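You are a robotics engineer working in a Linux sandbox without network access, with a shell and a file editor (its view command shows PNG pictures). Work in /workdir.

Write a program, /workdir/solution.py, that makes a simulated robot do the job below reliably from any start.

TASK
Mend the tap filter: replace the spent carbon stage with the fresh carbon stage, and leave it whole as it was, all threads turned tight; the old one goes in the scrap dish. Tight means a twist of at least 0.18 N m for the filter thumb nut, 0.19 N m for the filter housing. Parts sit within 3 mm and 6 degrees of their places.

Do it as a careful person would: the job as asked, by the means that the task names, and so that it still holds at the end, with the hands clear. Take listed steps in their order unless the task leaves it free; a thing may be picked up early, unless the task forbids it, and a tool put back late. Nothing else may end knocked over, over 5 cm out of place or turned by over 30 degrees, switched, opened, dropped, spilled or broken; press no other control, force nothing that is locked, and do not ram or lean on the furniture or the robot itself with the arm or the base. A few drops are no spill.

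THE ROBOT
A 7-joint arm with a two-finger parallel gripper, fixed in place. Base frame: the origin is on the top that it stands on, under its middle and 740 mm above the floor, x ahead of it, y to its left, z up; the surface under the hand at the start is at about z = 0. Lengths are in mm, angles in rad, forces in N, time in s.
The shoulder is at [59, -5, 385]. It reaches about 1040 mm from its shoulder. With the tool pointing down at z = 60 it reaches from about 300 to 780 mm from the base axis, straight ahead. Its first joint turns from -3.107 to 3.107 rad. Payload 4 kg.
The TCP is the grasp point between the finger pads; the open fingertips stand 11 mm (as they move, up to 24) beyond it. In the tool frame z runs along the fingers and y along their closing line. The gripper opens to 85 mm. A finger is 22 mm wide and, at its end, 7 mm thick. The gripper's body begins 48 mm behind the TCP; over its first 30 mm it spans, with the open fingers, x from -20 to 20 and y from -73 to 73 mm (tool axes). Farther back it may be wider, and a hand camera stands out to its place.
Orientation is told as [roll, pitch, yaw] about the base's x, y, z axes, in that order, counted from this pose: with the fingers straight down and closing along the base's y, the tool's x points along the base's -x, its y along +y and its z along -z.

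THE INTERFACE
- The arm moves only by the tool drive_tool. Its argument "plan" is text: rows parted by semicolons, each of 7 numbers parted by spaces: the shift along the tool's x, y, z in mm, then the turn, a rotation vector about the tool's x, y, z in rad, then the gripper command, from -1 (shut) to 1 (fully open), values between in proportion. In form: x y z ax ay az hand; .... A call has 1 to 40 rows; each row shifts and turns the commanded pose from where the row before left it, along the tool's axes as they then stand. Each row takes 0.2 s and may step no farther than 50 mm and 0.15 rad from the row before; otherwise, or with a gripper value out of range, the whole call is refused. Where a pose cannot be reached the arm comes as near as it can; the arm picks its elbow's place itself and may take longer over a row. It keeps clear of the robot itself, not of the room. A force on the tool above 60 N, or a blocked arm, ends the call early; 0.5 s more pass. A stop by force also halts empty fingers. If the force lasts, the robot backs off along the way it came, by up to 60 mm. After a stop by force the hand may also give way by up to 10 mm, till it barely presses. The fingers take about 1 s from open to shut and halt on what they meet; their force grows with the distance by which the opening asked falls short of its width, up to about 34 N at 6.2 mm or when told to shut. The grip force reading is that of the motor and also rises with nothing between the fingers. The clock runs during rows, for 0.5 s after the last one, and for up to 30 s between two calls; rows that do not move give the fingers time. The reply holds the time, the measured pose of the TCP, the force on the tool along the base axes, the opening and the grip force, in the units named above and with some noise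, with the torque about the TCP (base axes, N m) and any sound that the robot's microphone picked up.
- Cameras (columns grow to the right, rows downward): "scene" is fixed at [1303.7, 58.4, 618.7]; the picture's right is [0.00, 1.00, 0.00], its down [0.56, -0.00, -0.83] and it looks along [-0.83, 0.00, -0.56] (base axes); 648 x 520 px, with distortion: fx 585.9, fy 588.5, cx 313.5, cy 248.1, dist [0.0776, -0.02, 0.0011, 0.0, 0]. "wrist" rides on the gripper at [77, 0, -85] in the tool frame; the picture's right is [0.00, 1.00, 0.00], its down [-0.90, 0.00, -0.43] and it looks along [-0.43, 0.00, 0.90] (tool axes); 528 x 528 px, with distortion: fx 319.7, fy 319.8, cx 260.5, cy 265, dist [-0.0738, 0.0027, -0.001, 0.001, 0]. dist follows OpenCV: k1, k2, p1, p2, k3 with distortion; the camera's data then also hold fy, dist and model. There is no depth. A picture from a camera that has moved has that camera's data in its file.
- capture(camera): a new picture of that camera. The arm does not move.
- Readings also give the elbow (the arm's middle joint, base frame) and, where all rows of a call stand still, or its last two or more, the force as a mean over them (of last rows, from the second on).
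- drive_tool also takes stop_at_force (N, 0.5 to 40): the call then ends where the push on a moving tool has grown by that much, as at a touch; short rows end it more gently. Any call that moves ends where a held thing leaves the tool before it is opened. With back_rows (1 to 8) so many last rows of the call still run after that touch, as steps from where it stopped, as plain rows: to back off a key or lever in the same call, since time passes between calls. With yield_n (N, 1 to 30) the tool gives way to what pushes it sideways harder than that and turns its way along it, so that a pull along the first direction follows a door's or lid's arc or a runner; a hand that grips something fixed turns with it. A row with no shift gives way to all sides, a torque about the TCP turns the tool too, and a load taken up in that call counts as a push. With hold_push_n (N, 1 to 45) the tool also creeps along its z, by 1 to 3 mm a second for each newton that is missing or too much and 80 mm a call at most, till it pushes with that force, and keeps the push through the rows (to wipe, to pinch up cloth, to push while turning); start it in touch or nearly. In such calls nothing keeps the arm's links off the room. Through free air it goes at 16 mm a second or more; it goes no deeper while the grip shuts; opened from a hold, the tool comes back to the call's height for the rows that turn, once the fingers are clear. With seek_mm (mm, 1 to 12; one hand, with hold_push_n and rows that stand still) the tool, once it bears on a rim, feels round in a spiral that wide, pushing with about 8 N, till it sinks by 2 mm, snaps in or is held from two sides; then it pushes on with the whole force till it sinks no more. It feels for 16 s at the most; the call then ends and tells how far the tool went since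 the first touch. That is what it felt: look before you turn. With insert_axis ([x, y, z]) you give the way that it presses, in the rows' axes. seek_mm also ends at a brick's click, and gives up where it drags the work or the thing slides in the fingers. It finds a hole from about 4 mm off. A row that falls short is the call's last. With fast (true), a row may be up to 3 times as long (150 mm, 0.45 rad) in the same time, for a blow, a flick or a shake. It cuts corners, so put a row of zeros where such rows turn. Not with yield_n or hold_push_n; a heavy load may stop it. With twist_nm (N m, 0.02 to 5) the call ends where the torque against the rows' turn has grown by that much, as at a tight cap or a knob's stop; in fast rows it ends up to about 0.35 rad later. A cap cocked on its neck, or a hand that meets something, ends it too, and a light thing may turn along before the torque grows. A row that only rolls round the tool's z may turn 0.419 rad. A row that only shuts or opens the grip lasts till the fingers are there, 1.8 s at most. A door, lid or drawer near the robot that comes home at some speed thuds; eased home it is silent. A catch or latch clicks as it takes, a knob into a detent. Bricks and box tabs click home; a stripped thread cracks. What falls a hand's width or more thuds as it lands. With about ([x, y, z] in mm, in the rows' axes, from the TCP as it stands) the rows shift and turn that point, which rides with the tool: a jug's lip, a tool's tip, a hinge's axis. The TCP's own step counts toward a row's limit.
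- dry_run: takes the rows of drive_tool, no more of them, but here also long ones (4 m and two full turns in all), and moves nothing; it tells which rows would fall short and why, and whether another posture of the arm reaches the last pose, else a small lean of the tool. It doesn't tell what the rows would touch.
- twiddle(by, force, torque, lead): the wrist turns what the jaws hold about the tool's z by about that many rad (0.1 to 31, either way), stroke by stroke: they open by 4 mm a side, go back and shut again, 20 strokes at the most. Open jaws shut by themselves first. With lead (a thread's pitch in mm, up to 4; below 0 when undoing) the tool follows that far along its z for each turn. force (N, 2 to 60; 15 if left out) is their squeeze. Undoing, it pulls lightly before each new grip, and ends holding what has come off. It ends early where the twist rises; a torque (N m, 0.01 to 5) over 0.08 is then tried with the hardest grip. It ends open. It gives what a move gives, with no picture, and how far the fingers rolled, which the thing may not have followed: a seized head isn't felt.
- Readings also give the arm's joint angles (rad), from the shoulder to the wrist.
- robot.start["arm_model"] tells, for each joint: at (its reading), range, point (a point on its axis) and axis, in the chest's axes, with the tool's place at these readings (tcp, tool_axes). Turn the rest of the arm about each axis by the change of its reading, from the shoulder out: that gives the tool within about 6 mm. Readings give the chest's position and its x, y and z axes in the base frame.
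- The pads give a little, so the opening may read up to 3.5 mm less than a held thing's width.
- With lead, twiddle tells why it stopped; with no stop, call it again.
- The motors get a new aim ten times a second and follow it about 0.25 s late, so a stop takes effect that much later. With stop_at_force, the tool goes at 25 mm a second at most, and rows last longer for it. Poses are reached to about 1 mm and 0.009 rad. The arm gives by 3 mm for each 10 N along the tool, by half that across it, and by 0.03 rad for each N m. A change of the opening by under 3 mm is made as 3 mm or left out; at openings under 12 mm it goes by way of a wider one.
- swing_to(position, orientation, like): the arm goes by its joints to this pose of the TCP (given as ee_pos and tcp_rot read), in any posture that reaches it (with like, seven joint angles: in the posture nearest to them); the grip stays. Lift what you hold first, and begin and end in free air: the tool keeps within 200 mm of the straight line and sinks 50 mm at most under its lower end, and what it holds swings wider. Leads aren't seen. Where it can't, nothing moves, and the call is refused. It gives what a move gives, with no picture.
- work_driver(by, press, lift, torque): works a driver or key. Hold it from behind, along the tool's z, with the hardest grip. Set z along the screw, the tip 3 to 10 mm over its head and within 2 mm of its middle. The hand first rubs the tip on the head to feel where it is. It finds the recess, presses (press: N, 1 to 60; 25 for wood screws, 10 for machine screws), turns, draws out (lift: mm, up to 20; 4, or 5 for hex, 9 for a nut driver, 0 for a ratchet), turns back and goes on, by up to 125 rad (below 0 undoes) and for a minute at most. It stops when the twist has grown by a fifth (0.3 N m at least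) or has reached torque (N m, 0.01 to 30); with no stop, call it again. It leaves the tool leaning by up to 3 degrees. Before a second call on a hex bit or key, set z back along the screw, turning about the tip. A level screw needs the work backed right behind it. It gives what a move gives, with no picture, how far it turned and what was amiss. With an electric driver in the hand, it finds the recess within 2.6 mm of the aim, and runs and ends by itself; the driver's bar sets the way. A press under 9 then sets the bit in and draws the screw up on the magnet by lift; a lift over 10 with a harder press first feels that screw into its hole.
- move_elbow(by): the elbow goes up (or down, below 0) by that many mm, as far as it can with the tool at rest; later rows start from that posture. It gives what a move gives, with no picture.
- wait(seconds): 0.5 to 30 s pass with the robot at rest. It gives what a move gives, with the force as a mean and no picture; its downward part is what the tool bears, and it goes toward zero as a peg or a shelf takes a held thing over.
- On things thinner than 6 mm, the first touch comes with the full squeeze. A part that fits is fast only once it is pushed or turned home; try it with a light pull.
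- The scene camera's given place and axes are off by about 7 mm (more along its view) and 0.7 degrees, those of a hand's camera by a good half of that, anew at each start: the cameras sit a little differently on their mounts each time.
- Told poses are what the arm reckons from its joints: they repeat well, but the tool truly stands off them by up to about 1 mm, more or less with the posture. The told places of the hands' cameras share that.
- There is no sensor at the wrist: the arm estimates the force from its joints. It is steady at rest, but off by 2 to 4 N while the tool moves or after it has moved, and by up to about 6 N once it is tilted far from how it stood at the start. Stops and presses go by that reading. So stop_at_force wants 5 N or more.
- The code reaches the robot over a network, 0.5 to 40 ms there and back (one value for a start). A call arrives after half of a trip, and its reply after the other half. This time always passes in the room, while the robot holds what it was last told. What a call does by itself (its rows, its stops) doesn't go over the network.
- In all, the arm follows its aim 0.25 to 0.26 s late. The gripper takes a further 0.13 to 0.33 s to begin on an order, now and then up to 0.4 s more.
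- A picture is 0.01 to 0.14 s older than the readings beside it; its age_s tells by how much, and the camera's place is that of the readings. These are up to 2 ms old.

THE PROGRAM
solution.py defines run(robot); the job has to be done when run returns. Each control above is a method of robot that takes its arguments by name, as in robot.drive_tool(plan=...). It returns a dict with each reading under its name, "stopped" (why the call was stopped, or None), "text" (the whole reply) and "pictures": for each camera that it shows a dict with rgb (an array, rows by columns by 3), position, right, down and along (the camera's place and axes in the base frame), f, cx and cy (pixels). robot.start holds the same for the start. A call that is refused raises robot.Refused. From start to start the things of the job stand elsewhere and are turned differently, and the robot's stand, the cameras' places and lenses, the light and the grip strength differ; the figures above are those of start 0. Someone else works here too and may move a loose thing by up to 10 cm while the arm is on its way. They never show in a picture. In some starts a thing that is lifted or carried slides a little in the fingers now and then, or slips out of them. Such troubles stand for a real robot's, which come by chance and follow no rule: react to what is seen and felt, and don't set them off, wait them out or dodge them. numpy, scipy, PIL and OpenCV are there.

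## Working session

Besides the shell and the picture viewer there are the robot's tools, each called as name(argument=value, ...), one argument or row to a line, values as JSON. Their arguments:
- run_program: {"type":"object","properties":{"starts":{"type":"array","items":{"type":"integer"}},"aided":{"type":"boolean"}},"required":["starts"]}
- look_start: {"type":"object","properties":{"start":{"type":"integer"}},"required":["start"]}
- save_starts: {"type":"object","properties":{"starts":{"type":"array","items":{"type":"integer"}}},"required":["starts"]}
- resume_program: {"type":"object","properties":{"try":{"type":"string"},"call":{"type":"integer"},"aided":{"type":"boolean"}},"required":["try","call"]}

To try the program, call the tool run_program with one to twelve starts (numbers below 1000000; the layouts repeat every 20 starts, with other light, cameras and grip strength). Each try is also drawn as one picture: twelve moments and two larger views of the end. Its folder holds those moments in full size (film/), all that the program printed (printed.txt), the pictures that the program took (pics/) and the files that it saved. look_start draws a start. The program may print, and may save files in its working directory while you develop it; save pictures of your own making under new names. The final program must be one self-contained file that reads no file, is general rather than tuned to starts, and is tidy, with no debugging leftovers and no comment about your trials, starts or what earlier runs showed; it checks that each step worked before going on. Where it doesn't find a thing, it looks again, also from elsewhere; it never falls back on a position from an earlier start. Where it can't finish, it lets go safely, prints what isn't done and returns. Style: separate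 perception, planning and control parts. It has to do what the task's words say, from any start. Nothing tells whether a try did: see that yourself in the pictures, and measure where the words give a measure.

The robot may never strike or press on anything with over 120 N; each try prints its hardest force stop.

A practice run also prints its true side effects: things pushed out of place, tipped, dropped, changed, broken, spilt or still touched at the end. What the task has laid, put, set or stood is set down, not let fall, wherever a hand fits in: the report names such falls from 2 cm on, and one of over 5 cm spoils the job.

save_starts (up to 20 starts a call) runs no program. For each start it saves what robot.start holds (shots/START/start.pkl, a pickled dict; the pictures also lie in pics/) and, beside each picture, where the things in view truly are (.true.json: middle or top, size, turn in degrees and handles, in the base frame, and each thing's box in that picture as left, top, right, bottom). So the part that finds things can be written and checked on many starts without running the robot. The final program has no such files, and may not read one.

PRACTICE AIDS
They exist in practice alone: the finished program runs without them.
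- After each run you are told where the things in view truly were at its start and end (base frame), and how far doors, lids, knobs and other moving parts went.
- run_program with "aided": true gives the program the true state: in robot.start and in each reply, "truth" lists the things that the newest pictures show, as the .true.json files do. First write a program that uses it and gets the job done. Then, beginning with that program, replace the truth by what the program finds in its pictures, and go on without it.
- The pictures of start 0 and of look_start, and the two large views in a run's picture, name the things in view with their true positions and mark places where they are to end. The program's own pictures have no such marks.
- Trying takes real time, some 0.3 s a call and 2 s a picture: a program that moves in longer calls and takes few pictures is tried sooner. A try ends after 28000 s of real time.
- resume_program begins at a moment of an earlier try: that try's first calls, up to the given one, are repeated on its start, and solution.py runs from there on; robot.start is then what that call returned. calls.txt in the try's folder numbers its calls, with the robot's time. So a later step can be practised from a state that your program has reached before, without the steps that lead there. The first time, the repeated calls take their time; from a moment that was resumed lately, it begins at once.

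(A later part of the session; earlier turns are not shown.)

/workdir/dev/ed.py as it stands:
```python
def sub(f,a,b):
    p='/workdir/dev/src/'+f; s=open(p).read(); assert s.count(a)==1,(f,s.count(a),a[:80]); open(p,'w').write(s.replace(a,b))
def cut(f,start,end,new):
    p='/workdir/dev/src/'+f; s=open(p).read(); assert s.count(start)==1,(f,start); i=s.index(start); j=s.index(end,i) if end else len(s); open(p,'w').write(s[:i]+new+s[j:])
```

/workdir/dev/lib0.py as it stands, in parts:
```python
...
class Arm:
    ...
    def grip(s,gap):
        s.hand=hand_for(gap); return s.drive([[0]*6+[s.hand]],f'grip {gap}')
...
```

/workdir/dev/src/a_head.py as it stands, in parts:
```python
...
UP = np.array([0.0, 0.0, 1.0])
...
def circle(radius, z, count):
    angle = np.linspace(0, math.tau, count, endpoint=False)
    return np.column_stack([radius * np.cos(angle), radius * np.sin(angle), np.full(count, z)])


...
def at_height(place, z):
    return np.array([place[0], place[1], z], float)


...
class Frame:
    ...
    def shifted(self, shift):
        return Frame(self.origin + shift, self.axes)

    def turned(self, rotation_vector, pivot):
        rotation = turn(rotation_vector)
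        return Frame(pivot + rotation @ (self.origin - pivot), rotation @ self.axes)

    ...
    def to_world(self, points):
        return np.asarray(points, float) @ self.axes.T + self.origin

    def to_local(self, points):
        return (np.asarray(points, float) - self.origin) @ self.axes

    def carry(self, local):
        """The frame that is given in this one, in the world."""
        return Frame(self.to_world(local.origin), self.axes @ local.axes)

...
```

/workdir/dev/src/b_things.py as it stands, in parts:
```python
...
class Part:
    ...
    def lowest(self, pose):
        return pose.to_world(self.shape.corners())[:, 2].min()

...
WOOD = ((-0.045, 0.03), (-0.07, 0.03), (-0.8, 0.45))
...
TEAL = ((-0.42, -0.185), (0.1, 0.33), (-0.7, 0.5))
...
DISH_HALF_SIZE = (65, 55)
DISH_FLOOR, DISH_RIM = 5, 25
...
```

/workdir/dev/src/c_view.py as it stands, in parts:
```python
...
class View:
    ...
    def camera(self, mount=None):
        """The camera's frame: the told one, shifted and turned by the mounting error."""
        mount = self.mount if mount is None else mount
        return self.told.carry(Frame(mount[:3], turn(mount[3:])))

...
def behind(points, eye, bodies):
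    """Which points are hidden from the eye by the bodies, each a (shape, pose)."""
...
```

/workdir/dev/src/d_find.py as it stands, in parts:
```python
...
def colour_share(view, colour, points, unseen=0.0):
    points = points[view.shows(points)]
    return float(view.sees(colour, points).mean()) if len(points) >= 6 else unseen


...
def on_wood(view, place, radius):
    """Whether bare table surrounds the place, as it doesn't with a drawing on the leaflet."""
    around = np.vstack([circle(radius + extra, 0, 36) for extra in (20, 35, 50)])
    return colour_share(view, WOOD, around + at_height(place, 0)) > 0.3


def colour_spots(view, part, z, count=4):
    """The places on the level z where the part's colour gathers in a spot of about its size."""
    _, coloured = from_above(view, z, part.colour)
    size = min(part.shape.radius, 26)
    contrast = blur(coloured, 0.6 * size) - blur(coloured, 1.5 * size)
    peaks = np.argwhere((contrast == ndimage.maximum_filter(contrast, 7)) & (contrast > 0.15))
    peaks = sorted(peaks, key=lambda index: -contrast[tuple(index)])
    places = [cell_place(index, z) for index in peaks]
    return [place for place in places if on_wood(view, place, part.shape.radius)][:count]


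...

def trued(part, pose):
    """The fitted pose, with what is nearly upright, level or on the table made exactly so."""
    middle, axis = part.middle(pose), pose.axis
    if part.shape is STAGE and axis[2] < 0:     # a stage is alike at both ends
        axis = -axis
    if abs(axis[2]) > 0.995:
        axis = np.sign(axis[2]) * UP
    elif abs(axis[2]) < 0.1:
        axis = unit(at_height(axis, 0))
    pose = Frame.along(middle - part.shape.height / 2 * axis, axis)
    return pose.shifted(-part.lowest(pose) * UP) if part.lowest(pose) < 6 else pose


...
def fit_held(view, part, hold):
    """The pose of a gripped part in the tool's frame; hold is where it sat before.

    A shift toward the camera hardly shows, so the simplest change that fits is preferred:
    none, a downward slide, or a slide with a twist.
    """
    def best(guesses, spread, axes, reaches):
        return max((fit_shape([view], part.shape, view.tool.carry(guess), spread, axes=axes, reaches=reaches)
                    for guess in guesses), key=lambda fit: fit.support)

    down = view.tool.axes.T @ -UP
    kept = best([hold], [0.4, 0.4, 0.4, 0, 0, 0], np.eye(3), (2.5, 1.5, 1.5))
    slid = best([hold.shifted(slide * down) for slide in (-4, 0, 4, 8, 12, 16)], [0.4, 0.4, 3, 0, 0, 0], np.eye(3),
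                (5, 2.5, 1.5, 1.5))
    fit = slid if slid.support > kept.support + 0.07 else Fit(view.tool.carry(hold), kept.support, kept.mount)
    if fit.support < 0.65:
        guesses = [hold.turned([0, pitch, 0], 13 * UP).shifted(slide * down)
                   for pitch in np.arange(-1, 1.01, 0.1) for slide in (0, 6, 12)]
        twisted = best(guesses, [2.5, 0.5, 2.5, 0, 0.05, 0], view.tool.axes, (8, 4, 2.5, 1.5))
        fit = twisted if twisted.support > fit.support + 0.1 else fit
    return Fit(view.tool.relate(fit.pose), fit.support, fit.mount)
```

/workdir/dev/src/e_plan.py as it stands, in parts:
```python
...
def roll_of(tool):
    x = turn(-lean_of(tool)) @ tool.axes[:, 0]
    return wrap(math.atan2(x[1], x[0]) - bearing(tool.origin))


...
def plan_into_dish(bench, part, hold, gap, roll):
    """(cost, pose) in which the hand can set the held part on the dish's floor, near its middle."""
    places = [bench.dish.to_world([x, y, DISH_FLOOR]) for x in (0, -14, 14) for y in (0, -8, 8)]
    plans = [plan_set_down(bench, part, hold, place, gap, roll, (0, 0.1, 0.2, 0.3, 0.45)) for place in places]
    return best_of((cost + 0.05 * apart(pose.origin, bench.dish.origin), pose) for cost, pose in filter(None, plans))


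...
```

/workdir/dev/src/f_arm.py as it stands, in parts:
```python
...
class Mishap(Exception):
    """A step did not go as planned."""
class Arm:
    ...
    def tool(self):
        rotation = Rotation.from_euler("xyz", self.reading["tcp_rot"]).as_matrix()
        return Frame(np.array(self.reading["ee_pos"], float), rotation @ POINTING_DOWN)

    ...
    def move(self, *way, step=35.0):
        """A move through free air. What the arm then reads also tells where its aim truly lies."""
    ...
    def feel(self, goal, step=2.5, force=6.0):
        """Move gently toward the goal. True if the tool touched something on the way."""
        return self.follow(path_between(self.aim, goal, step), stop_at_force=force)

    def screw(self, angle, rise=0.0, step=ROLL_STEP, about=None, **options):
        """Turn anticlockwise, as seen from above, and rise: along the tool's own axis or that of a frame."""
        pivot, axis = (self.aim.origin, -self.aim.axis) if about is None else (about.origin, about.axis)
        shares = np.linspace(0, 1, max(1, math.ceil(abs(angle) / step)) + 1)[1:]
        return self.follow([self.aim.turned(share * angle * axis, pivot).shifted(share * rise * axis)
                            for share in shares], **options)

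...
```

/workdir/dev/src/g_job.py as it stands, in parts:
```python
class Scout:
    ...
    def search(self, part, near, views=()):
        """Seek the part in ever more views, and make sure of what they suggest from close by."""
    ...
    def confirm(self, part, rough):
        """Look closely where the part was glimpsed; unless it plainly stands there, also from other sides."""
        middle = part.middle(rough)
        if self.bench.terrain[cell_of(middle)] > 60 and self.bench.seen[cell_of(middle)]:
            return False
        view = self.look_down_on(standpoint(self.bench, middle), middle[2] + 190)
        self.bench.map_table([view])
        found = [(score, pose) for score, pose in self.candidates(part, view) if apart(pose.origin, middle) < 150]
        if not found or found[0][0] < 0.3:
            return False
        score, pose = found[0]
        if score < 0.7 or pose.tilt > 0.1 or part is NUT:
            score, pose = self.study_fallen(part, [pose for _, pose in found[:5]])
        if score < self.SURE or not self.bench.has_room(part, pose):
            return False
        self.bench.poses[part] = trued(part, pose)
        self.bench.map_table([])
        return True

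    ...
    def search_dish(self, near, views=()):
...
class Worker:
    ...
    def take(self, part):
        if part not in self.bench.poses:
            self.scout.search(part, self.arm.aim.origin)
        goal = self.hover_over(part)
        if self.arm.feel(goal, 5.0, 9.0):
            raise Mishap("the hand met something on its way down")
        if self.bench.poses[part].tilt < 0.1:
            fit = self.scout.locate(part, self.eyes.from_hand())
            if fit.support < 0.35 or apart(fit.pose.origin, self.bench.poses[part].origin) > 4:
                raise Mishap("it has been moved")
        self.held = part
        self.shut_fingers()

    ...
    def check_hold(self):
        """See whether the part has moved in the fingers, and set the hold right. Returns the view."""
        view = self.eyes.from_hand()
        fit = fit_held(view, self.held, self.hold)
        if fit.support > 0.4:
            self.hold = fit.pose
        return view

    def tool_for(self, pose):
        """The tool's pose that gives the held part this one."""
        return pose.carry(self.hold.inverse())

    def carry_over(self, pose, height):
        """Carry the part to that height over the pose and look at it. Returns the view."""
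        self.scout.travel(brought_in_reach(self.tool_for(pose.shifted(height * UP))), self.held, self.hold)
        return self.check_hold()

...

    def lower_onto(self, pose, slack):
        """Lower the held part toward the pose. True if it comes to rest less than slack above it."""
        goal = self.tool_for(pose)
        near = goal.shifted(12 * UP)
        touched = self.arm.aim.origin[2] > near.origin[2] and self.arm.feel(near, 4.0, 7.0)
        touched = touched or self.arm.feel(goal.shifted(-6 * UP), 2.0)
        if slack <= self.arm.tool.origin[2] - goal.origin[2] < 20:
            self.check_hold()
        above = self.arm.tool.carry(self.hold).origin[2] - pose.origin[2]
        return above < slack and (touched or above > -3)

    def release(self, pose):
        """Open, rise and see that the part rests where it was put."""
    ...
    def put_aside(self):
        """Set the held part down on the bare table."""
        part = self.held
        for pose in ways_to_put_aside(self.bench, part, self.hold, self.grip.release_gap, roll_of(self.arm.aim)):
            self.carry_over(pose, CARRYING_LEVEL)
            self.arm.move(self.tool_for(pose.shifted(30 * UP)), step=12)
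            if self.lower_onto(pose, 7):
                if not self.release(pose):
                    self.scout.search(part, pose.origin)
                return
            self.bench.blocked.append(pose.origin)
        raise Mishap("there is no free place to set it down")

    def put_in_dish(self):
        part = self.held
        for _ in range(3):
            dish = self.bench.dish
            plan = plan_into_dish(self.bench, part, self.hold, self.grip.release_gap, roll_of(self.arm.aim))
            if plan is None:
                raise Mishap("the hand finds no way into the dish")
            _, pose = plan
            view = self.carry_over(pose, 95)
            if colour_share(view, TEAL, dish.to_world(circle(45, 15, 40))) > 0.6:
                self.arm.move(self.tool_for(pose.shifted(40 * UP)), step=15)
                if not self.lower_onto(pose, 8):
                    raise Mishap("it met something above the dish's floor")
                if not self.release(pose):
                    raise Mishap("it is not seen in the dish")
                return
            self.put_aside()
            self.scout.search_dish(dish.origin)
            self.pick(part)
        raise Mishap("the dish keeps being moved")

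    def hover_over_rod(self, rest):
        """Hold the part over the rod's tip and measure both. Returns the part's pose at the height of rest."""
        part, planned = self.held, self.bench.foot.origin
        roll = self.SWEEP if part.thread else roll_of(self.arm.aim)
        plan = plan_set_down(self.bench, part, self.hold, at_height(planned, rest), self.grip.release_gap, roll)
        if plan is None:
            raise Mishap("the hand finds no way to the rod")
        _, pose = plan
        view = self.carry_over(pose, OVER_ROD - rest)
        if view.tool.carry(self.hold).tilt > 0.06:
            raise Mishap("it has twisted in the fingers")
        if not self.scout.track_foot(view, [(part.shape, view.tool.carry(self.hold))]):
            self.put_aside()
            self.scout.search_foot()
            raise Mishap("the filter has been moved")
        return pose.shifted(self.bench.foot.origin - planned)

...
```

```bash
cd /workdir; cat dev/src/e_plan.py; cat dev/z_dev.py; cat dev/build.sh dev/lg.sh
```

```text
# ----------------------------------------------------------------------------
# Planning
# ----------------------------------------------------------------------------

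ROLL_LIMIT, WRIST_JOINT_LIMIT = 2.2, 2.75
LEAN_LIMIT = 1.08
OVER_ROD = ROD_TOP + 20
CROSSING_LEVEL = 144    # the empty hand passes over even the tallest loose thing
CARRYING_LEVEL = 42     # loads go low where they can


def bearing(place):
    return math.atan2(place[1] - SHOULDER[1], place[0] - SHOULDER[0])


def tool_pose(place, roll, lean=(0.0, 0.0, 0.0)):
    """The tool pointing down, but for the lean. At roll 0 the wrist joint is in the middle of its range."""
    yaw = roll + bearing(place) - math.pi
    return Frame(np.array(place, float), turn(lean) @ turn(yaw * UP) @ POINTING_DOWN)


def lean_of(tool):
    return Rotation.from_matrix(turn_between(-UP, tool.axis)).as_rotvec()


def roll_of(tool):
    x = turn(-lean_of(tool)) @ tool.axes[:, 0]
    return wrap(math.atan2(x[1], x[0]) - bearing(tool.origin))


def in_reach(tool):
    wrist = tool.origin - WRIST_BEHIND_TCP * tool.axis
    return WRIST_REACH[0] < np.linalg.norm(wrist - SHOULDER) < WRIST_REACH[1] and apart(wrist, SHOULDER) > 190


def forearm_direction(tool):
    """Where the forearm points when the elbow stands straight up."""
    to_wrist = tool.origin - WRIST_BEHIND_TCP * tool.axis - SHOULDER
    span = np.linalg.norm(to_wrist)
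    dip = math.acos((span ** 2 + FOREARM ** 2 - UPPER_ARM ** 2) / (2 * span * FOREARM))
    return turn(dip * unit(np.cross(UP, to_wrist))) @ unit(to_wrist)


def outward_lean(place):
    """The axis about which a tool at that place turns to point away from the robot."""
    return np.cross(heading(bearing(place)), UP)


def brought_in_reach(tool):
    """The same place, with the tool leaning outward or inward as far as that takes."""
    angles = sorted(0.02 * np.arange(-25, 40), key=abs)
    leaning = (tool.turned(angle * outward_lean(tool.origin), tool.origin) for angle in angles)
    return next((pose for pose in leaning if in_reach(pose)), tool)


def path_between(start, goal, step, turn_step=0.12):
    """Poses from start to goal, on an arc round the robot, so that the wrist never rolls through its end stop."""
    ends = np.array([[apart(tool.origin, SHOULDER), bearing(tool.origin), tool.origin[2], roll_of(tool), *lean_of(tool)]
                     for tool in (start, goal)])
    outward, around, upward, roll, *lean = ends[1] - ends[0]
    length = math.hypot(outward, around * ends[:, 0].max(), upward)
    sweep = abs(roll + around) + np.linalg.norm(lean)
    count = max(1, math.ceil(length / step), math.ceil(sweep / turn_step))
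    return [tool_pose(at_height(SHOULDER + row[0] * heading(row[1]), row[2]), row[3], row[4:])
            for row in np.linspace(*ends, count + 1)[1:]]


@lru_cache(maxsize=None)
def hand_points(gap):
    """Points on the surface of the hand, in the tool's frame."""
    points = []
    for low, high in (PALM_BOX, *WRIST_BOXES, *finger_boxes(gap)):
        ticks = [np.linspace(a, b, math.ceil((b - a) / (12 if b - a < 200 else 30)) + 1) for a, b in zip(low, high)]
        box = np.stack(np.meshgrid(*ticks), -1).reshape(-1, 3)
        points.append(box[(np.isclose(box, low) | np.isclose(box, high)).any(axis=1)])
    return np.vstack(points)


def columns_along(points, radius):
    """Upright columns (x, y, radius, top) that cover a tube through the points."""
    return [(x, y, radius, z + radius) for x, y, z in points]


class Bench:
    """What is known of the table and of where the things are."""

    def __init__(self):
        self.foot = None
        self.dish = None
        self.poses = {}
        self.blocked = []
        self.seen = np.zeros(GRID_X.shape, bool)
        self.wood = np.zeros(GRID_X.shape, bool)
        self.table = np.zeros(GRID_X.shape, bool)
        self.terrain = np.zeros(GRID_X.shape)

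    def seated(self, part):
        return Frame.along(at_height(self.foot.origin, part.seat))

    def on_rod(self, part):
        pose = self.poses.get(part)
        return pose is not None and pose.tilt < 0.1 and apart(pose.origin, self.foot.origin) < 10

    def move_foot(self, centre):
        shift = at_height(centre, 0) - self.foot.origin
        for part in [part for part in self.poses if self.on_rod(part)]:
            self.poses[part] = self.poses[part].shifted(shift)
        self.foot = self.foot.shifted(shift)

    def resting_places(self, part):
        """Poses, other than on the table, that a dropped part may take: on the rod, or hooked over the stack."""
        below = [pose.origin[2] + other.shape.height for other, pose in self.poses.items()
                 if self.on_rod(other) and other is not part]
        level = part.seat if part is HOUSING else max(below, default=MINERAL_TOP)
        rises = np.linspace(0, part.thread.rise(part.thread.turn), 4) if part.thread else [0.0]
        poses = [Frame.along(at_height(self.foot.origin, level + rise)) for rise in rises]
        if part is HOUSING:
            poses += [Frame.along(at_height(self.foot.origin, 83), axis) for axis in circle(0.44, 0.9, 16)]
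        return poses

    def has_room(self, part, pose):
        """Whether the part could rest so without cutting into the filter or another part."""
        if any(np.linalg.norm(pose.origin - other.origin) < 9 for other in self.resting_places(part)):
            return True
        taken = [(self.foot.origin, 30)]
        taken += [(other.middle(at), other.shape.radius) for other, at in self.poses.items() if other is not part]
        return all(apart(part.middle(pose), place) > radius + 6 for place, radius in taken)

    def is_on_table(self, place):
        return ndimage.binary_fill_holes(self.table)[cell_of(place)]

    def bodies(self, without=None):
        """The shapes that can hide something from a camera, each with its pose."""
        return [(CORE, self.foot)] + [(part.shape, pose) for part, pose in self.poses.items() if part is not without]

    def columns(self, without=None):
        """The things as upright columns: rows of x, y, radius, top."""
        x, y, _ = self.foot.origin
        columns = [(x, y, 64, 23), (x, y, 36, 32), (x, y, 24, MINERAL_TOP), (x, y, 5, ROD_TOP)]
        for pipe in (SPOUT, INLET):
            columns += columns_along(self.foot.to_world(dots_along(pipe, 9)), 6)
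        if self.dish is not None:
            a, b = np.array(DISH_HALF_SIZE) - 5
            rim = [(a, b), (-a, b), (-a, -b), (a, -b), (a, b)]
            columns += columns_along(self.dish.to_world(dots_along([(*c, DISH_RIM - 5) for c in rim], 9)), 5)
        for part, pose in self.poses.items():
            if part is not without:
                radius, height = part.shape.radius, part.shape.height
                if pose.tilt < 0.2:
                    columns.append((*pose.origin[:2], radius, pose.origin[2] + height))
                else:
                    columns += columns_along(dots_along(pose.to_world([0 * UP, height * UP]), 15), radius)
        return np.array(columns + [(x, y, 30, 30) for x, y, _ in self.blocked])

    def distance_to_things(self, without=None):
        distance = np.full(GRID_X.shape, np.inf)
        for x, y, radius, _ in self.columns(without):
            distance = np.minimum(distance, distance_from((x, y)) - radius)
        return distance

    def distance_to_edge(self):
        return CELL * ndimage.distance_transform_edt(self.table & WORK_ZONE)

    def map_table(self, views):
        """Extend the map of bare table. All else counts as a steep slope, like the leaflet's face."""
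        for view in views:
            seen, wood = from_above(view, 0, WOOD)
            self.seen |= seen
            self.wood |= wood
        level = (blur(self.wood, 6) > 0.5) | (self.distance_to_things() < 15)
        if self.dish is not None:
            level |= distance_from(self.dish.origin) < 70
        regions, _ = ndimage.label(ndimage.binary_closing(level, iterations=3))
        self.table |= regions == regions[cell_of(self.foot.origin)]
        self.terrain = np.minimum(1.7 * CELL * ndimage.distance_transform_edt(~self.table), 270)


class Obstacles:
    """Tells how near the hand comes to the things on the bench."""

    def __init__(self, bench, without=None):
        self.columns = bench.columns(without)
        self.terrain = bench.terrain

    def _aside(self, points):
        return np.hypot(points[:, :1] - self.columns[:, 0], points[:, 1:2] - self.columns[:, 1]) - self.columns[:, 2]

    def risk(self, points, floor):
        """Infinite if the points touch something or reach the floor level; else the smaller the better."""
        if points[:, 2].min() < floor + 1:
            return math.inf
        gaps = np.maximum(self._aside(points), points[:, 2:] - self.columns[:, 3]).min(axis=0)
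        ground = self.terrain[cell_of(points)]
        slope_gap = np.min(0.5 * (points[:, 2] - ground), where=ground > 0, initial=100.0)
        if gaps.min() < 1:
            return math.inf
        return float(np.exp(-gaps / 10).sum() + 3 * math.exp(-slope_gap / 15))

    def rise_to_clear(self, points, level):
        """How far the points have to rise to be above the level and to pass over everything with room to spare."""
        tops = np.where(self._aside(points) < 22, self.columns[:, 3], 0).max(axis=1)
        tops = np.maximum(tops, self.terrain[cell_of(points)]) + 19
        return float((np.maximum(tops, level) - points[:, 2]).max())


def plan_crossing(obstacles, start, goal, points, loaded):
    """The way across from above the start to above the goal, for a hand and load that fill these points."""
    step, level = (15, CARRYING_LEVEL) if loaded else (30, CROSSING_LEVEL)
    track = [start, *path_between(start, goal, step)]
    heights = np.array([tool.origin[2] for tool in track])
    rises = np.array([obstacles.rise_to_clear(tool.to_world(points), level) for tool in track])
    direct = [0, -1] if loaded else slice(None)
    rises[direct] = np.maximum(rises[direct], 0)
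    along = step * np.arange(len(track))
    smoothed = np.max(heights + rises - 1.4 * np.abs(along[:, None] - along), axis=1)
    return [brought_in_reach(Frame(at_height(tool.origin, z), tool.axes)) for tool, z in zip(track, smoothed)]


def pose_cost(obstacles, tool, gap, floor, roll):
    """How poor a pose is for the hand; roll is the wrist roll that is preferred."""
    lean, wrist_roll = np.linalg.norm(lean_of(tool)), roll_of(tool)
    if lean > LEAN_LIMIT or abs(wrist_roll) > ROLL_LIMIT or not in_reach(tool):
        return math.inf
    if lean > 0.3:
        # A lean to the side rolls the wrist, too, and one past the line of the forearm would flip it.
        ahead, aside, _ = forearm_direction(tool) @ tool_pose(tool.origin, 0.0, lean_of(tool)).axes
        wrist_roll += math.atan2(aside, ahead)
        if ahead < 0.12 or abs(wrist_roll) > WRIST_JOINT_LIMIT:
            return math.inf
    inward = max(0.0, -tool.axis @ heading(bearing(tool.origin)))
    return (obstacles.risk(tool.to_world(hand_points(round(gap))), floor)
            + 0.15 * (wrist_roll - roll) ** 2 + lean + 6 * inward ** 2)


def best_of(options):
    """The option with the least cost, which is its first item; None if all are impossible."""
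    best = min(options, key=lambda option: option[0], default=(math.inf,))
    return best if math.isfinite(best[0]) else None


def grip_pose(pose, grip, closing, pitch):
    """The tool's pose on a part: the fingers close along that line and stand at that pitch to the part's axis."""
    z = turn(pitch * closing) @ -pose.axis
    return Frame(pose.to_world(grip.height * UP) - grip.depth * z, np.column_stack([np.cross(closing, z), closing, z]))


def plan_grip(bench, part, roll):
    """(tool pose, grip) for taking the part as nearly end-on as can be, such that it can be put down again."""
    obstacles, pose = Obstacles(bench, without=part), bench.poses[part]
    level_line = unit(np.cross(UP, pose.axis) + 1e-6 * pose.axes[:, 0])
    closings = [turn(angle * pose.axis) @ level_line for angle in np.arange(0, math.tau, math.tau / 24)]
    pitches = [0] if bench.on_rod(part) else [0, *np.outer((12, 25, 38, 45, 60, 90, 115, 135, 142), (1, -1)).flat]
    floor, options = part.lowest(pose), []
    for (rank, grip), pitch in product(enumerate(part.grips(pose)), np.radians(pitches)):
        tools = [grip_pose(pose, grip, closing, pitch) for closing in closings if abs(closing[2]) < 0.52]
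        best = best_of((pose_cost(obstacles, tool, grip.opening, floor, roll) + 3 * abs(tool.axes[2, 1]), tool)
                       for tool in tools)
        if best and not part.shape.contains(pose.relate(best[1]).to_world(hand_points(round(grip.opening))), 4).any():
            options.append((best[0] + 8 * abs(pitch) + 0.5 * rank, best[1], grip))
    for _, tool, grip in sorted(options, key=lambda option: option[0]):
        if pose.tilt < 0.1 or any(ways_to_put_aside(bench, part, tool.relate(pose), grip.release_gap, roll)):
            return tool, grip
    return None


def resting(part, place, axes):
    """The pose in which the part, so turned, touches the level of the place with its lowest point."""
    pose = Frame(np.zeros(3), axes)
    return pose.shifted(np.asarray(place) - at_height(part.middle(pose), part.lowest(pose)))


def plan_set_down(bench, part, hold, place, gap, roll, slants=(0.0,)):
    """(cost, pose) in which the hand can set the held part on the place, upright or at one of these slants."""
    obstacles, options = Obstacles(bench, without=part), []
    easing = math.copysign(1.0, apart(place, SHOULDER) - 450) * outward_lean(place)
    for angle in np.arange(0, math.tau, math.tau / 24):
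        upright = turn(angle * UP)
        lean = lean_of(Frame(np.zeros(3), upright @ hold.axes.T))
        for slant in slants:
            way = -unit(lean) if np.linalg.norm(lean) > 0.6 else easing
            pose = resting(part, place, turn(slant * way) @ upright)
            options.append((pose_cost(obstacles, pose.carry(hold.inverse()), gap, place[2], roll) + 6 * slant, pose))
    return best_of(options)


def plan_lay_down(bench, part, hold, place, gap):
    """(cost, pose) in which the hand can lay the held part down; crosswise, it is the easiest to stand up."""
    obstacles, options = Obstacles(bench, without=part), []
    for angle, spin in product(np.arange(0, math.tau, math.tau / 24), np.arange(0, math.tau, math.tau / 72)):
        axis = heading(bearing(place) + angle)
        pose = resting(part, place, turn(spin * axis) @ turn_between(UP, axis))
        tool = pose.carry(hold.inverse())
        if abs(tool.axes[2, 1]) < 0.05:
            options.append((pose_cost(obstacles, tool, gap, place[2], 0.0) + 4 * abs(math.cos(angle)), pose))
    return best_of(options)


def plan_into_dish(bench, part, hold, gap, roll):
    """(cost, pose) in which the hand can set the held part on the dish's floor, near its middle."""
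    places = [bench.dish.to_world([x, y, DISH_FLOOR]) for x in (0, -14, 14) for y in (0, -8, 8)]
    plans = [plan_set_down(bench, part, hold, place, gap, roll, (0, 0.1, 0.2, 0.3, 0.45)) for place in places]
    return best_of((cost + 0.05 * apart(pose.origin, bench.dish.origin), pose) for cost, pose in filter(None, plans))


def ways_to_put_aside(bench, part, hold, gap, roll):
    """Poses for the held part on the bare table, the best first: upright if the grip allows, else lying."""
    sideways = hold.axis[2] > -0.9
    places = list(parking_places(bench, part, 480 if sideways else 300))    # a leaning hand needs room
    slants = (0.0,) if part is HOUSING else (0.0, 0.2, 0.45, 0.7)
    plans = chain((plan_set_down(bench, part, hold, place, gap, roll, slants) for place in places),
                  (plan_lay_down(bench, part, hold, place, gap) for place in places if sideways))
    return (pose for _, pose in filter(None, plans))


def settled(part, pose):
    """The pose that a part takes when it is let go in this one: from a slant it tips back upright."""
    return pose if pose.tilt > 0.8 else Frame.along(at_height(part.middle(pose), part.lowest(pose)))


def best_places(worth, count, spacing):
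    """The cells of the highest worth, one after the other and that far apart."""
    worth = worth.copy()
    for _ in range(count):
        index = np.unravel_index(worth.argmax(), worth.shape)
        if np.isfinite(worth[index]):
            worth[distance_from(cell_place(index)) < spacing] = -np.inf
            yield cell_place(index)


def parking_places(bench, part, nearest):
    """Places on the bare table, best first: well clear of its edges and of the other things."""
    to_things = bench.distance_to_things(without=part)
    if HOUSING in bench.poses and part is not HOUSING:
        to_things = np.minimum(to_things, distance_from(bench.poses[HOUSING].origin) - 70)
    to_edge = bench.distance_to_edge()
    room = np.minimum(np.minimum(to_edge, to_things + 15), 115 if part is HOUSING else 100)
    worth = (room + 0.15 * np.minimum(to_edge, 250) - 0.12 * distance_from(bench.foot.origin)
             - 0.4 * np.maximum(np.abs(GRID_RANGE - 480) - 120, 0))
    worth[(room < part.shape.radius + 25) | (GRID_RANGE < nearest) | (GRID_RANGE > 680)] = -np.inf
    return best_places(worth, 5, 50)


def standpoint(bench, place):
    """A spot near the place that is in easy reach and well within the table's edges, at which a wall may stand."""
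    beyond = ndimage.binary_opening(bench.seen & ~ndimage.binary_fill_holes(bench.table), iterations=4)
    worth = 3 * np.minimum(CELL * ndimage.distance_transform_edt(~beyond), 105) - distance_from(place)
    worth[(GRID_RANGE < 270) | (GRID_RANGE > 750)] = -np.inf
    return next(best_places(worth, 1, 0))


def vantage_places(bench, near):
    """Places around that one from which to look. They lie well within the table, which may end at a wall."""
    worth = -distance_from(near)
    worth[(worth > -170) | (bench.distance_to_edge() < 115) | (GRID_RANGE < 300) | (GRID_RANGE > 680)] = -np.inf
    return best_places(worth, 3, 200)




# ======== development hooks (not part of the final file) ========
import json as _json, sys as _sys, traceback as _tb, pickle as _pk, builtins as _b
_LOG=[]; _PICS=[]; _T={}; _ST={'t':0,'n':0}
def _log(*a): _LOG.append(f"{_ST['n']:4d} {_ST['t']:6.1f} "+' '.join(str(x) for x in a))
def _r(v,n=1): return np.round(np.asarray(v,float),n).tolist()
def print(*a): _log('PRINT',*a); _b.print(f"[{_ST['n']} {_ST['t']:.0f}s]",*a)
def _who():
    f=_sys._getframe(2); out=[]
    while f and len(out)<3:
        n=f.f_code.co_name
        if n not in ('follow','w','run','_run','call','bring','persist','<lambda>'): out.append(n)
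        f=f.f_back
    return '<'.join(out)
class _Robot:
    def __init__(s,r): s._r=r; s.start=r.start; s.Refused=r.Refused; s.last=r.start
    def __getattr__(s,name):
        f=getattr(s._r,name)
        def call(**k):
            try: rep=f(**k)
            except s.Refused as e: _log('REFUSED',name,_who(),str(e)[:300],str(k)[:200]); raise
            _ST['n']+=1
            for t in rep.get('truth') or []: _T[t['name']]=t
            if 'ee_pos' in rep:
                s.last=rep; _ST['t']=rep['time_s']; q=rep['joint angles']
                extra=[l[:140] for l in rep['text'].split('\n') if l.startswith(('out of','sound','stopped','the tool'))]
                _log(name[:5],_who(),'p',rep['ee_pos'],'r',rep['tcp_rot'],'F',_r(rep.get('mean force',rep['ft_force'])),'tq',rep['wrist_torque'][2],'g',rep['finger_gap'],'j',_r([q[2],q[6]]),{a:b for a,b in k.items() if a not in('plan','seconds','position','orientation','like')} or '',*extra)
            else:
                l=s.last; _PICS.append(dict(n=_ST['n'],who=_who(),cam=k.get('camera'),p=l['ee_pos'],rpy=l['tcp_rot'],gap=l['finger_gap'],truth=dict(_T))); _log('PIC',len(_PICS)-1,_who())
            return rep
        return call
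_NAMES={'housing':'filter housing','thumb nut':'filter thumb nut'}
def _wrapf(name,fmt):
    f=globals()[name]
    def w(*a,**k):
        r=f(*a,**k); _log('  '+name,fmt(r,*a)); return r
    globals()[name]=w
def _wrapm(cls,name,fmt):
    f=getattr(cls,name)
    def w(s,*a,**k):
        r=f(s,*a,**k); _log('  '+name,fmt(s,r,*a)); return r
    setattr(cls,name,w)
def _tr(part):
    t=_T.get(_NAMES.get(part.name,part.name)); return '' if not t else f"T {t['centre']} tilt {t['tilt']} yaw {t['yaw']}"
def _th(part,tool):
    t=_T.get(_NAMES.get(part.name,part.name)); return '' if not t else f"TH {_r(tool.to_local(np.array(t['centre'])-part.shape.height/2*UP))}"
def _fr(f): return f'{_r(f.origin)} ax {_r(f.axis,3)}'
_wrapf('calibrate',lambda r,*a:f'{r.support:.2f} {_r(r.pose.origin)} {_r(r.mount,4)}')
_wrapf('fit_held',lambda r,v,p,h:f'{p.name} slid={np.linalg.norm(r.pose.origin-h.origin)>0.01} {r.support:.2f} {_fr(r.pose)} was {_r(h.origin)} {_tr(p)} {_th(p,v.tool)}')
_wrapf('find_spout',lambda r,*a:round(math.degrees(math.atan2(r.axes[1,0],r.axes[0,0]))-90)%360)
_wrapf('find_dish',lambda r,*a:r and _r(r.origin))
_wrapm(Scout,'candidates',lambda s,r,p,v:f'{p.name} '+'; '.join(f'{l:.2f} {_fr(q)}' for l,q in r[:3])+' '+_tr(p))
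_f0=fit_foot
def fit_foot(*a):
    r=_f0(*a); _ST['foot']=r.support; return r
_l0=likeness
def likeness(v,p,f):
    r=_l0(v,p,f); _ST['like']=(round(r,2),round(f.support,2)); return r
_wrapm(Scout,'track_foot',lambda s,r,*a:f"{_ST['foot']:.2f} {_r(s.bench.foot.origin)} T {_T.get('mineral stage',{}).get('centre')} {_T.get('filter foot',{}).get('yaw')}")
_wrapm(Scout,'track',lambda s,r,p,v:f"{p.name} {r} {_ST.get('like')} {_fr(s.bench.poses[p])} {_tr(p)}")
_wrapm(Arm,'strain',lambda s,r,p:f'{p} {r} pull {s.pull:.1f} idle {_r(s.idle,2)}')
_wrapm(Worker,'bears_twist',lambda s,r:r)
_wrapm(Arm,'wind',lambda s,r,*a:r)
_wrapm(Worker,'take',lambda s,r,p:_fr(s.hold))
_wrapm(Worker,'lower_onto',lambda s,r,g,sl:f'{r} goal {_r(g.origin)} at {_r(s.arm.tool.carry(s.hold).origin)}')
_wrapf('plan_grip',lambda r,b,p,roll:r and f'{p.name} lean {_r(lean_of(r[0]),2)} roll {roll_of(r[0]):.1f} h {r[1].height}')
_wrapm(Scout,'confirm',lambda s,r,p,q:f"{p.name} {r} {_ST.get('like')} "+(f"mid {_r(p.middle(s.bench.poses[p]))} tilt {math.degrees(s.bench.poses[p].tilt):.0f} " if r else '')+_tr(p))
_i0=Worker.__init__
def _init(s,r): _i0(s,r); _ST['w']=s
Worker.__init__=_init
_run=run
def run(robot):
    try: _run(_Robot(robot))
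    except Exception: _b.print(_tb.format_exc()[-900:])
    finally:
        open('log.txt','w').write('\n'.join(_LOG)+'\n'); _json.dump(_PICS,open('log.json','w'))
        w=_ST['w']; b=w.bench; _json.dump(w.eyes.mount.tolist(),open('mount.json','w')); _json.dump([w.eyes.fixture.origin.tolist(),w.eyes.fixture.axes.tolist()],open('fixture.json','w'))
        im=np.dstack([b.table*120+b.seen*60,b.wood*120+b.seen*60,b.seen*60]).astype(np.uint8)
        if b.foot is not None: im[b.distance_to_things()<0]=(0,0,255)
        cv2.imwrite('map.png',im[::-1,::-1])
#!/bin/bash
# build.sh [extra dev file]
cd /workdir; cat dev/src/[a-h]_*.py "$@" > solution.py
#!/bin/bash
# lg.sh RUN FROM TO [grep]
awk -v a=$2 -v b=$3 '$1>=a && $1<=b' /workdir/runs/$1/log.txt | grep -E "${4:-.}" | sed -e 's/, /,/g; s/  */ /g; s/<pick//; s/drive //' | cut -c1-${W:-190}
```

```bash
cd /workdir; cat dev/ed.py; cat > /tmp/e1.py <<'EOF'
import sys; sys.path.insert(0,'/workdir/dev')
from ed import *
# 1
sub('g_job.py','''        fit = fit_held(view, self.held, self.hold)
        if fit.support > 0.4:''','''        fit = fit_held(view, self.held, self.hold)
        if fit.support > 0.6:''')
sub('d_find.py','''        guesses = [hold.turned([0, pitch, 0], 13 * UP).shifted(slide * down)
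                   for pitch in np.arange(-1, 1.01, 0.1) for slide in (0, 6, 12)]
''','''        guesses = [hold.turned([0, pitch, 0], 13 * UP).shifted(slide * down)
                   for pitch in np.arange(-1, 1.01, 0.1) for slide in (0, 6, 12)]
        guesses += [hold.shifted([aside, 0, 0] + slide * down) for aside in (-4, 4) for slide in (0, 5, 11)]
''')
# 2
sub('d_find.py','''    """Whether bare table surrounds the place, as it doesn't with a drawing on the leaflet."""
    around = np.vstack([circle(radius + extra, 0, 36) for extra in (20, 35, 50)])
    return colour_share(view, WOOD, around + at_height(place, 0)) > 0.3
''','''    """Whether bare table surrounds the place, as it doesn't with a drawing on the leaflet."""
    around = np.vstack([circle(radius + extra, 0, 36) for extra in (20, 35, 50)])
    return colour_share(view, WOOD, around + at_height(place, 0)) > 0.3


def shows_dish(view, dish, hidden_by):
    """Whether the dish still covers the table where it was."""
    ring = dish.to_world(circle(42, 15, 60))
    ring = ring[~behind(ring, view.camera().origin, hidden_by)]
    return colour_share(view, TEAL, ring) > 0.5 and colour_share(view, WOOD, ring) < 0.12
''')
sub('d_find.py','''    return [place for place in places if on_wood(view, place, part.shape.radius)][:count]
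''','''    return [place for place in places if on_wood(view, place, part.shape.radius) or in_teal(view, place)][:count]
''')
sub('d_find.py','''def shows_dish(view''','''def in_teal(view, place):
    """Whether the dish's colour surrounds the place."""
    return colour_share(view, TEAL, at_height(place, 0) + circle(38, 15, 36)) > 0.4


def shows_dish(view''')
cut('g_job.py','    def put_in_dish(self):','    def hover_over_rod(self','''    def put_in_dish(self):
        part, dish = self.held, self.bench.dish
        plan = plan_into_dish(self.bench, part, self.hold, self.grip.release_gap, roll_of(self.arm.aim))
        if plan is None:
            raise Mishap("the hand finds no way into the dish")
        _, pose = plan
        view = self.carry_over(pose, 95)
        if not shows_dish(view, dish, [(part.shape, view.tool.carry(self.hold))]):
            self.put_aside()
            self.scout.search_dish(dish.origin)
            raise Mishap("the dish has been moved")
        self.arm.move(self.tool_for(pose.shifted(40 * UP)), step=15)
        if not self.lower_onto(pose, 10, 15):
            raise Mishap("it met something above the dish's floor")
        if not self.release(pose):
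            self.scout.search_dish(dish.origin)
            self.scout.search(part, pose.origin)
        if not self.bench.is_in_dish(self.bench.poses[part]):
            raise Mishap("it is not seen in the dish")

''')
sub('e_plan.py','''    def is_on_table(self, place):''','''    def is_in_dish(self, pose):
        return self.dish is not None and all(np.abs(self.dish.to_local(pose.origin)[:2]) < DISH_HALF_SIZE)

    def is_on_table(self, place):''')
sub('g_job.py','''        self.bench.poses[part] = trued(part, pose)
''','''        self.bench.poses[part] = trued(part, pose, DISH_FLOOR if self.bench.is_in_dish(pose) else 0)
''')
sub('d_find.py','''def trued(part, pose):
    """The fitted pose, with what is nearly upright, level or on the table made exactly so."""''','''def trued(part, pose, floor):
    """The fitted pose, with what is nearly upright, level or on the floor level made exactly so."""''')
sub('d_find.py','''    return pose.shifted(-part.lowest(pose) * UP) if part.lowest(pose) < 6 else pose
''','''    gap = part.lowest(pose) - floor
    return pose.shifted(-gap * UP) if gap < 6 else pose
''')
# 3
sub('e_plan.py','''        self.blocked = []
''','')
sub('e_plan.py','''np.array(columns + [(x, y, 30, 30) for x, y, _ in self.blocked])''','np.array(columns)')
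sub('g_job.py','''            if self.lower_onto(pose, 7):
                if not self.release(pose):
                    self.scout.search(part, pose.origin)
                return
            self.bench.blocked.append(pose.origin)
''','''            if self.lower_onto(pose, 12, 25):
                if not self.release(pose):
                    self.scout.search(part, pose.origin)
                return
''')
cut('g_job.py','    def lower_onto(self','        if slack <= self.arm.tool','''    def lower_onto(self, pose, slack, beyond=6):
        """Lower the held part to the pose and that far beyond. True if it comes to rest less than slack above it."""
        goal = self.tool_for(pose)
        near = goal.shifted(12 * UP)
        touched = self.arm.aim.origin[2] > near.origin[2] and self.arm.descend(near, 4.0, 7.0)
        touched = touched or self.arm.feel(goal.shifted(-beyond * UP), 2.0)
''')
# 4
sub('f_arm.py','''    def screw(self, angle''','''    def descend(self, goal, step, force):
        """Feel down a way that should be free. The force reading is rough, so only a repeated stop is a touch."""
        stopped_at = math.inf
        while self.feel(goal, step, force):
            if self.tool.origin[2] > stopped_at - 1.5:
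                return True
            stopped_at = self.tool.origin[2]
        return False

    def screw(self, angle''')
sub('g_job.py','if self.arm.feel(goal, 5.0, 9.0):','if self.arm.descend(goal, 5.0, 9.0):')
EOF
python3 /tmp/e1.py; sed -i "s/_wrapm(Worker,'lower_onto',lambda s,r,g,sl:/_wrapm(Worker,'lower_onto',lambda s,r,g,*sl:/" dev/z_dev.py
echo "_wrapf('shows_dish',lambda r,v,d,h:f'{r}')" >> /tmp/add; sed -i "/^_wrapf('find_dish'/r /tmp/add" dev/z_dev.py; rm /tmp/add
dev/build.sh dev/z_dev.py; python3 -c "import solution"; awk 'length>120' dev/src/*.py; ls runs | tail -12
```

```text
def sub(f,a,b):
    p='/workdir/dev/src/'+f; s=open(p).read(); assert s.count(a)==1,(f,s.count(a),a[:80]); open(p,'w').write(s.replace(a,b))
def cut(f,start,end,new):
    p='/workdir/dev/src/'+f; s=open(p).read(); assert s.count(start)==1,(f,start); i=s.index(start); j=s.index(end,i) if end else len(s); open(p,'w').write(s[:i]+new+s[j:])
028_start109
028_start113
029_start200
029_start202
029_start205
029_start207
029_start208
029_start210
029_start213
029_start215
029_start216
029_start219
```

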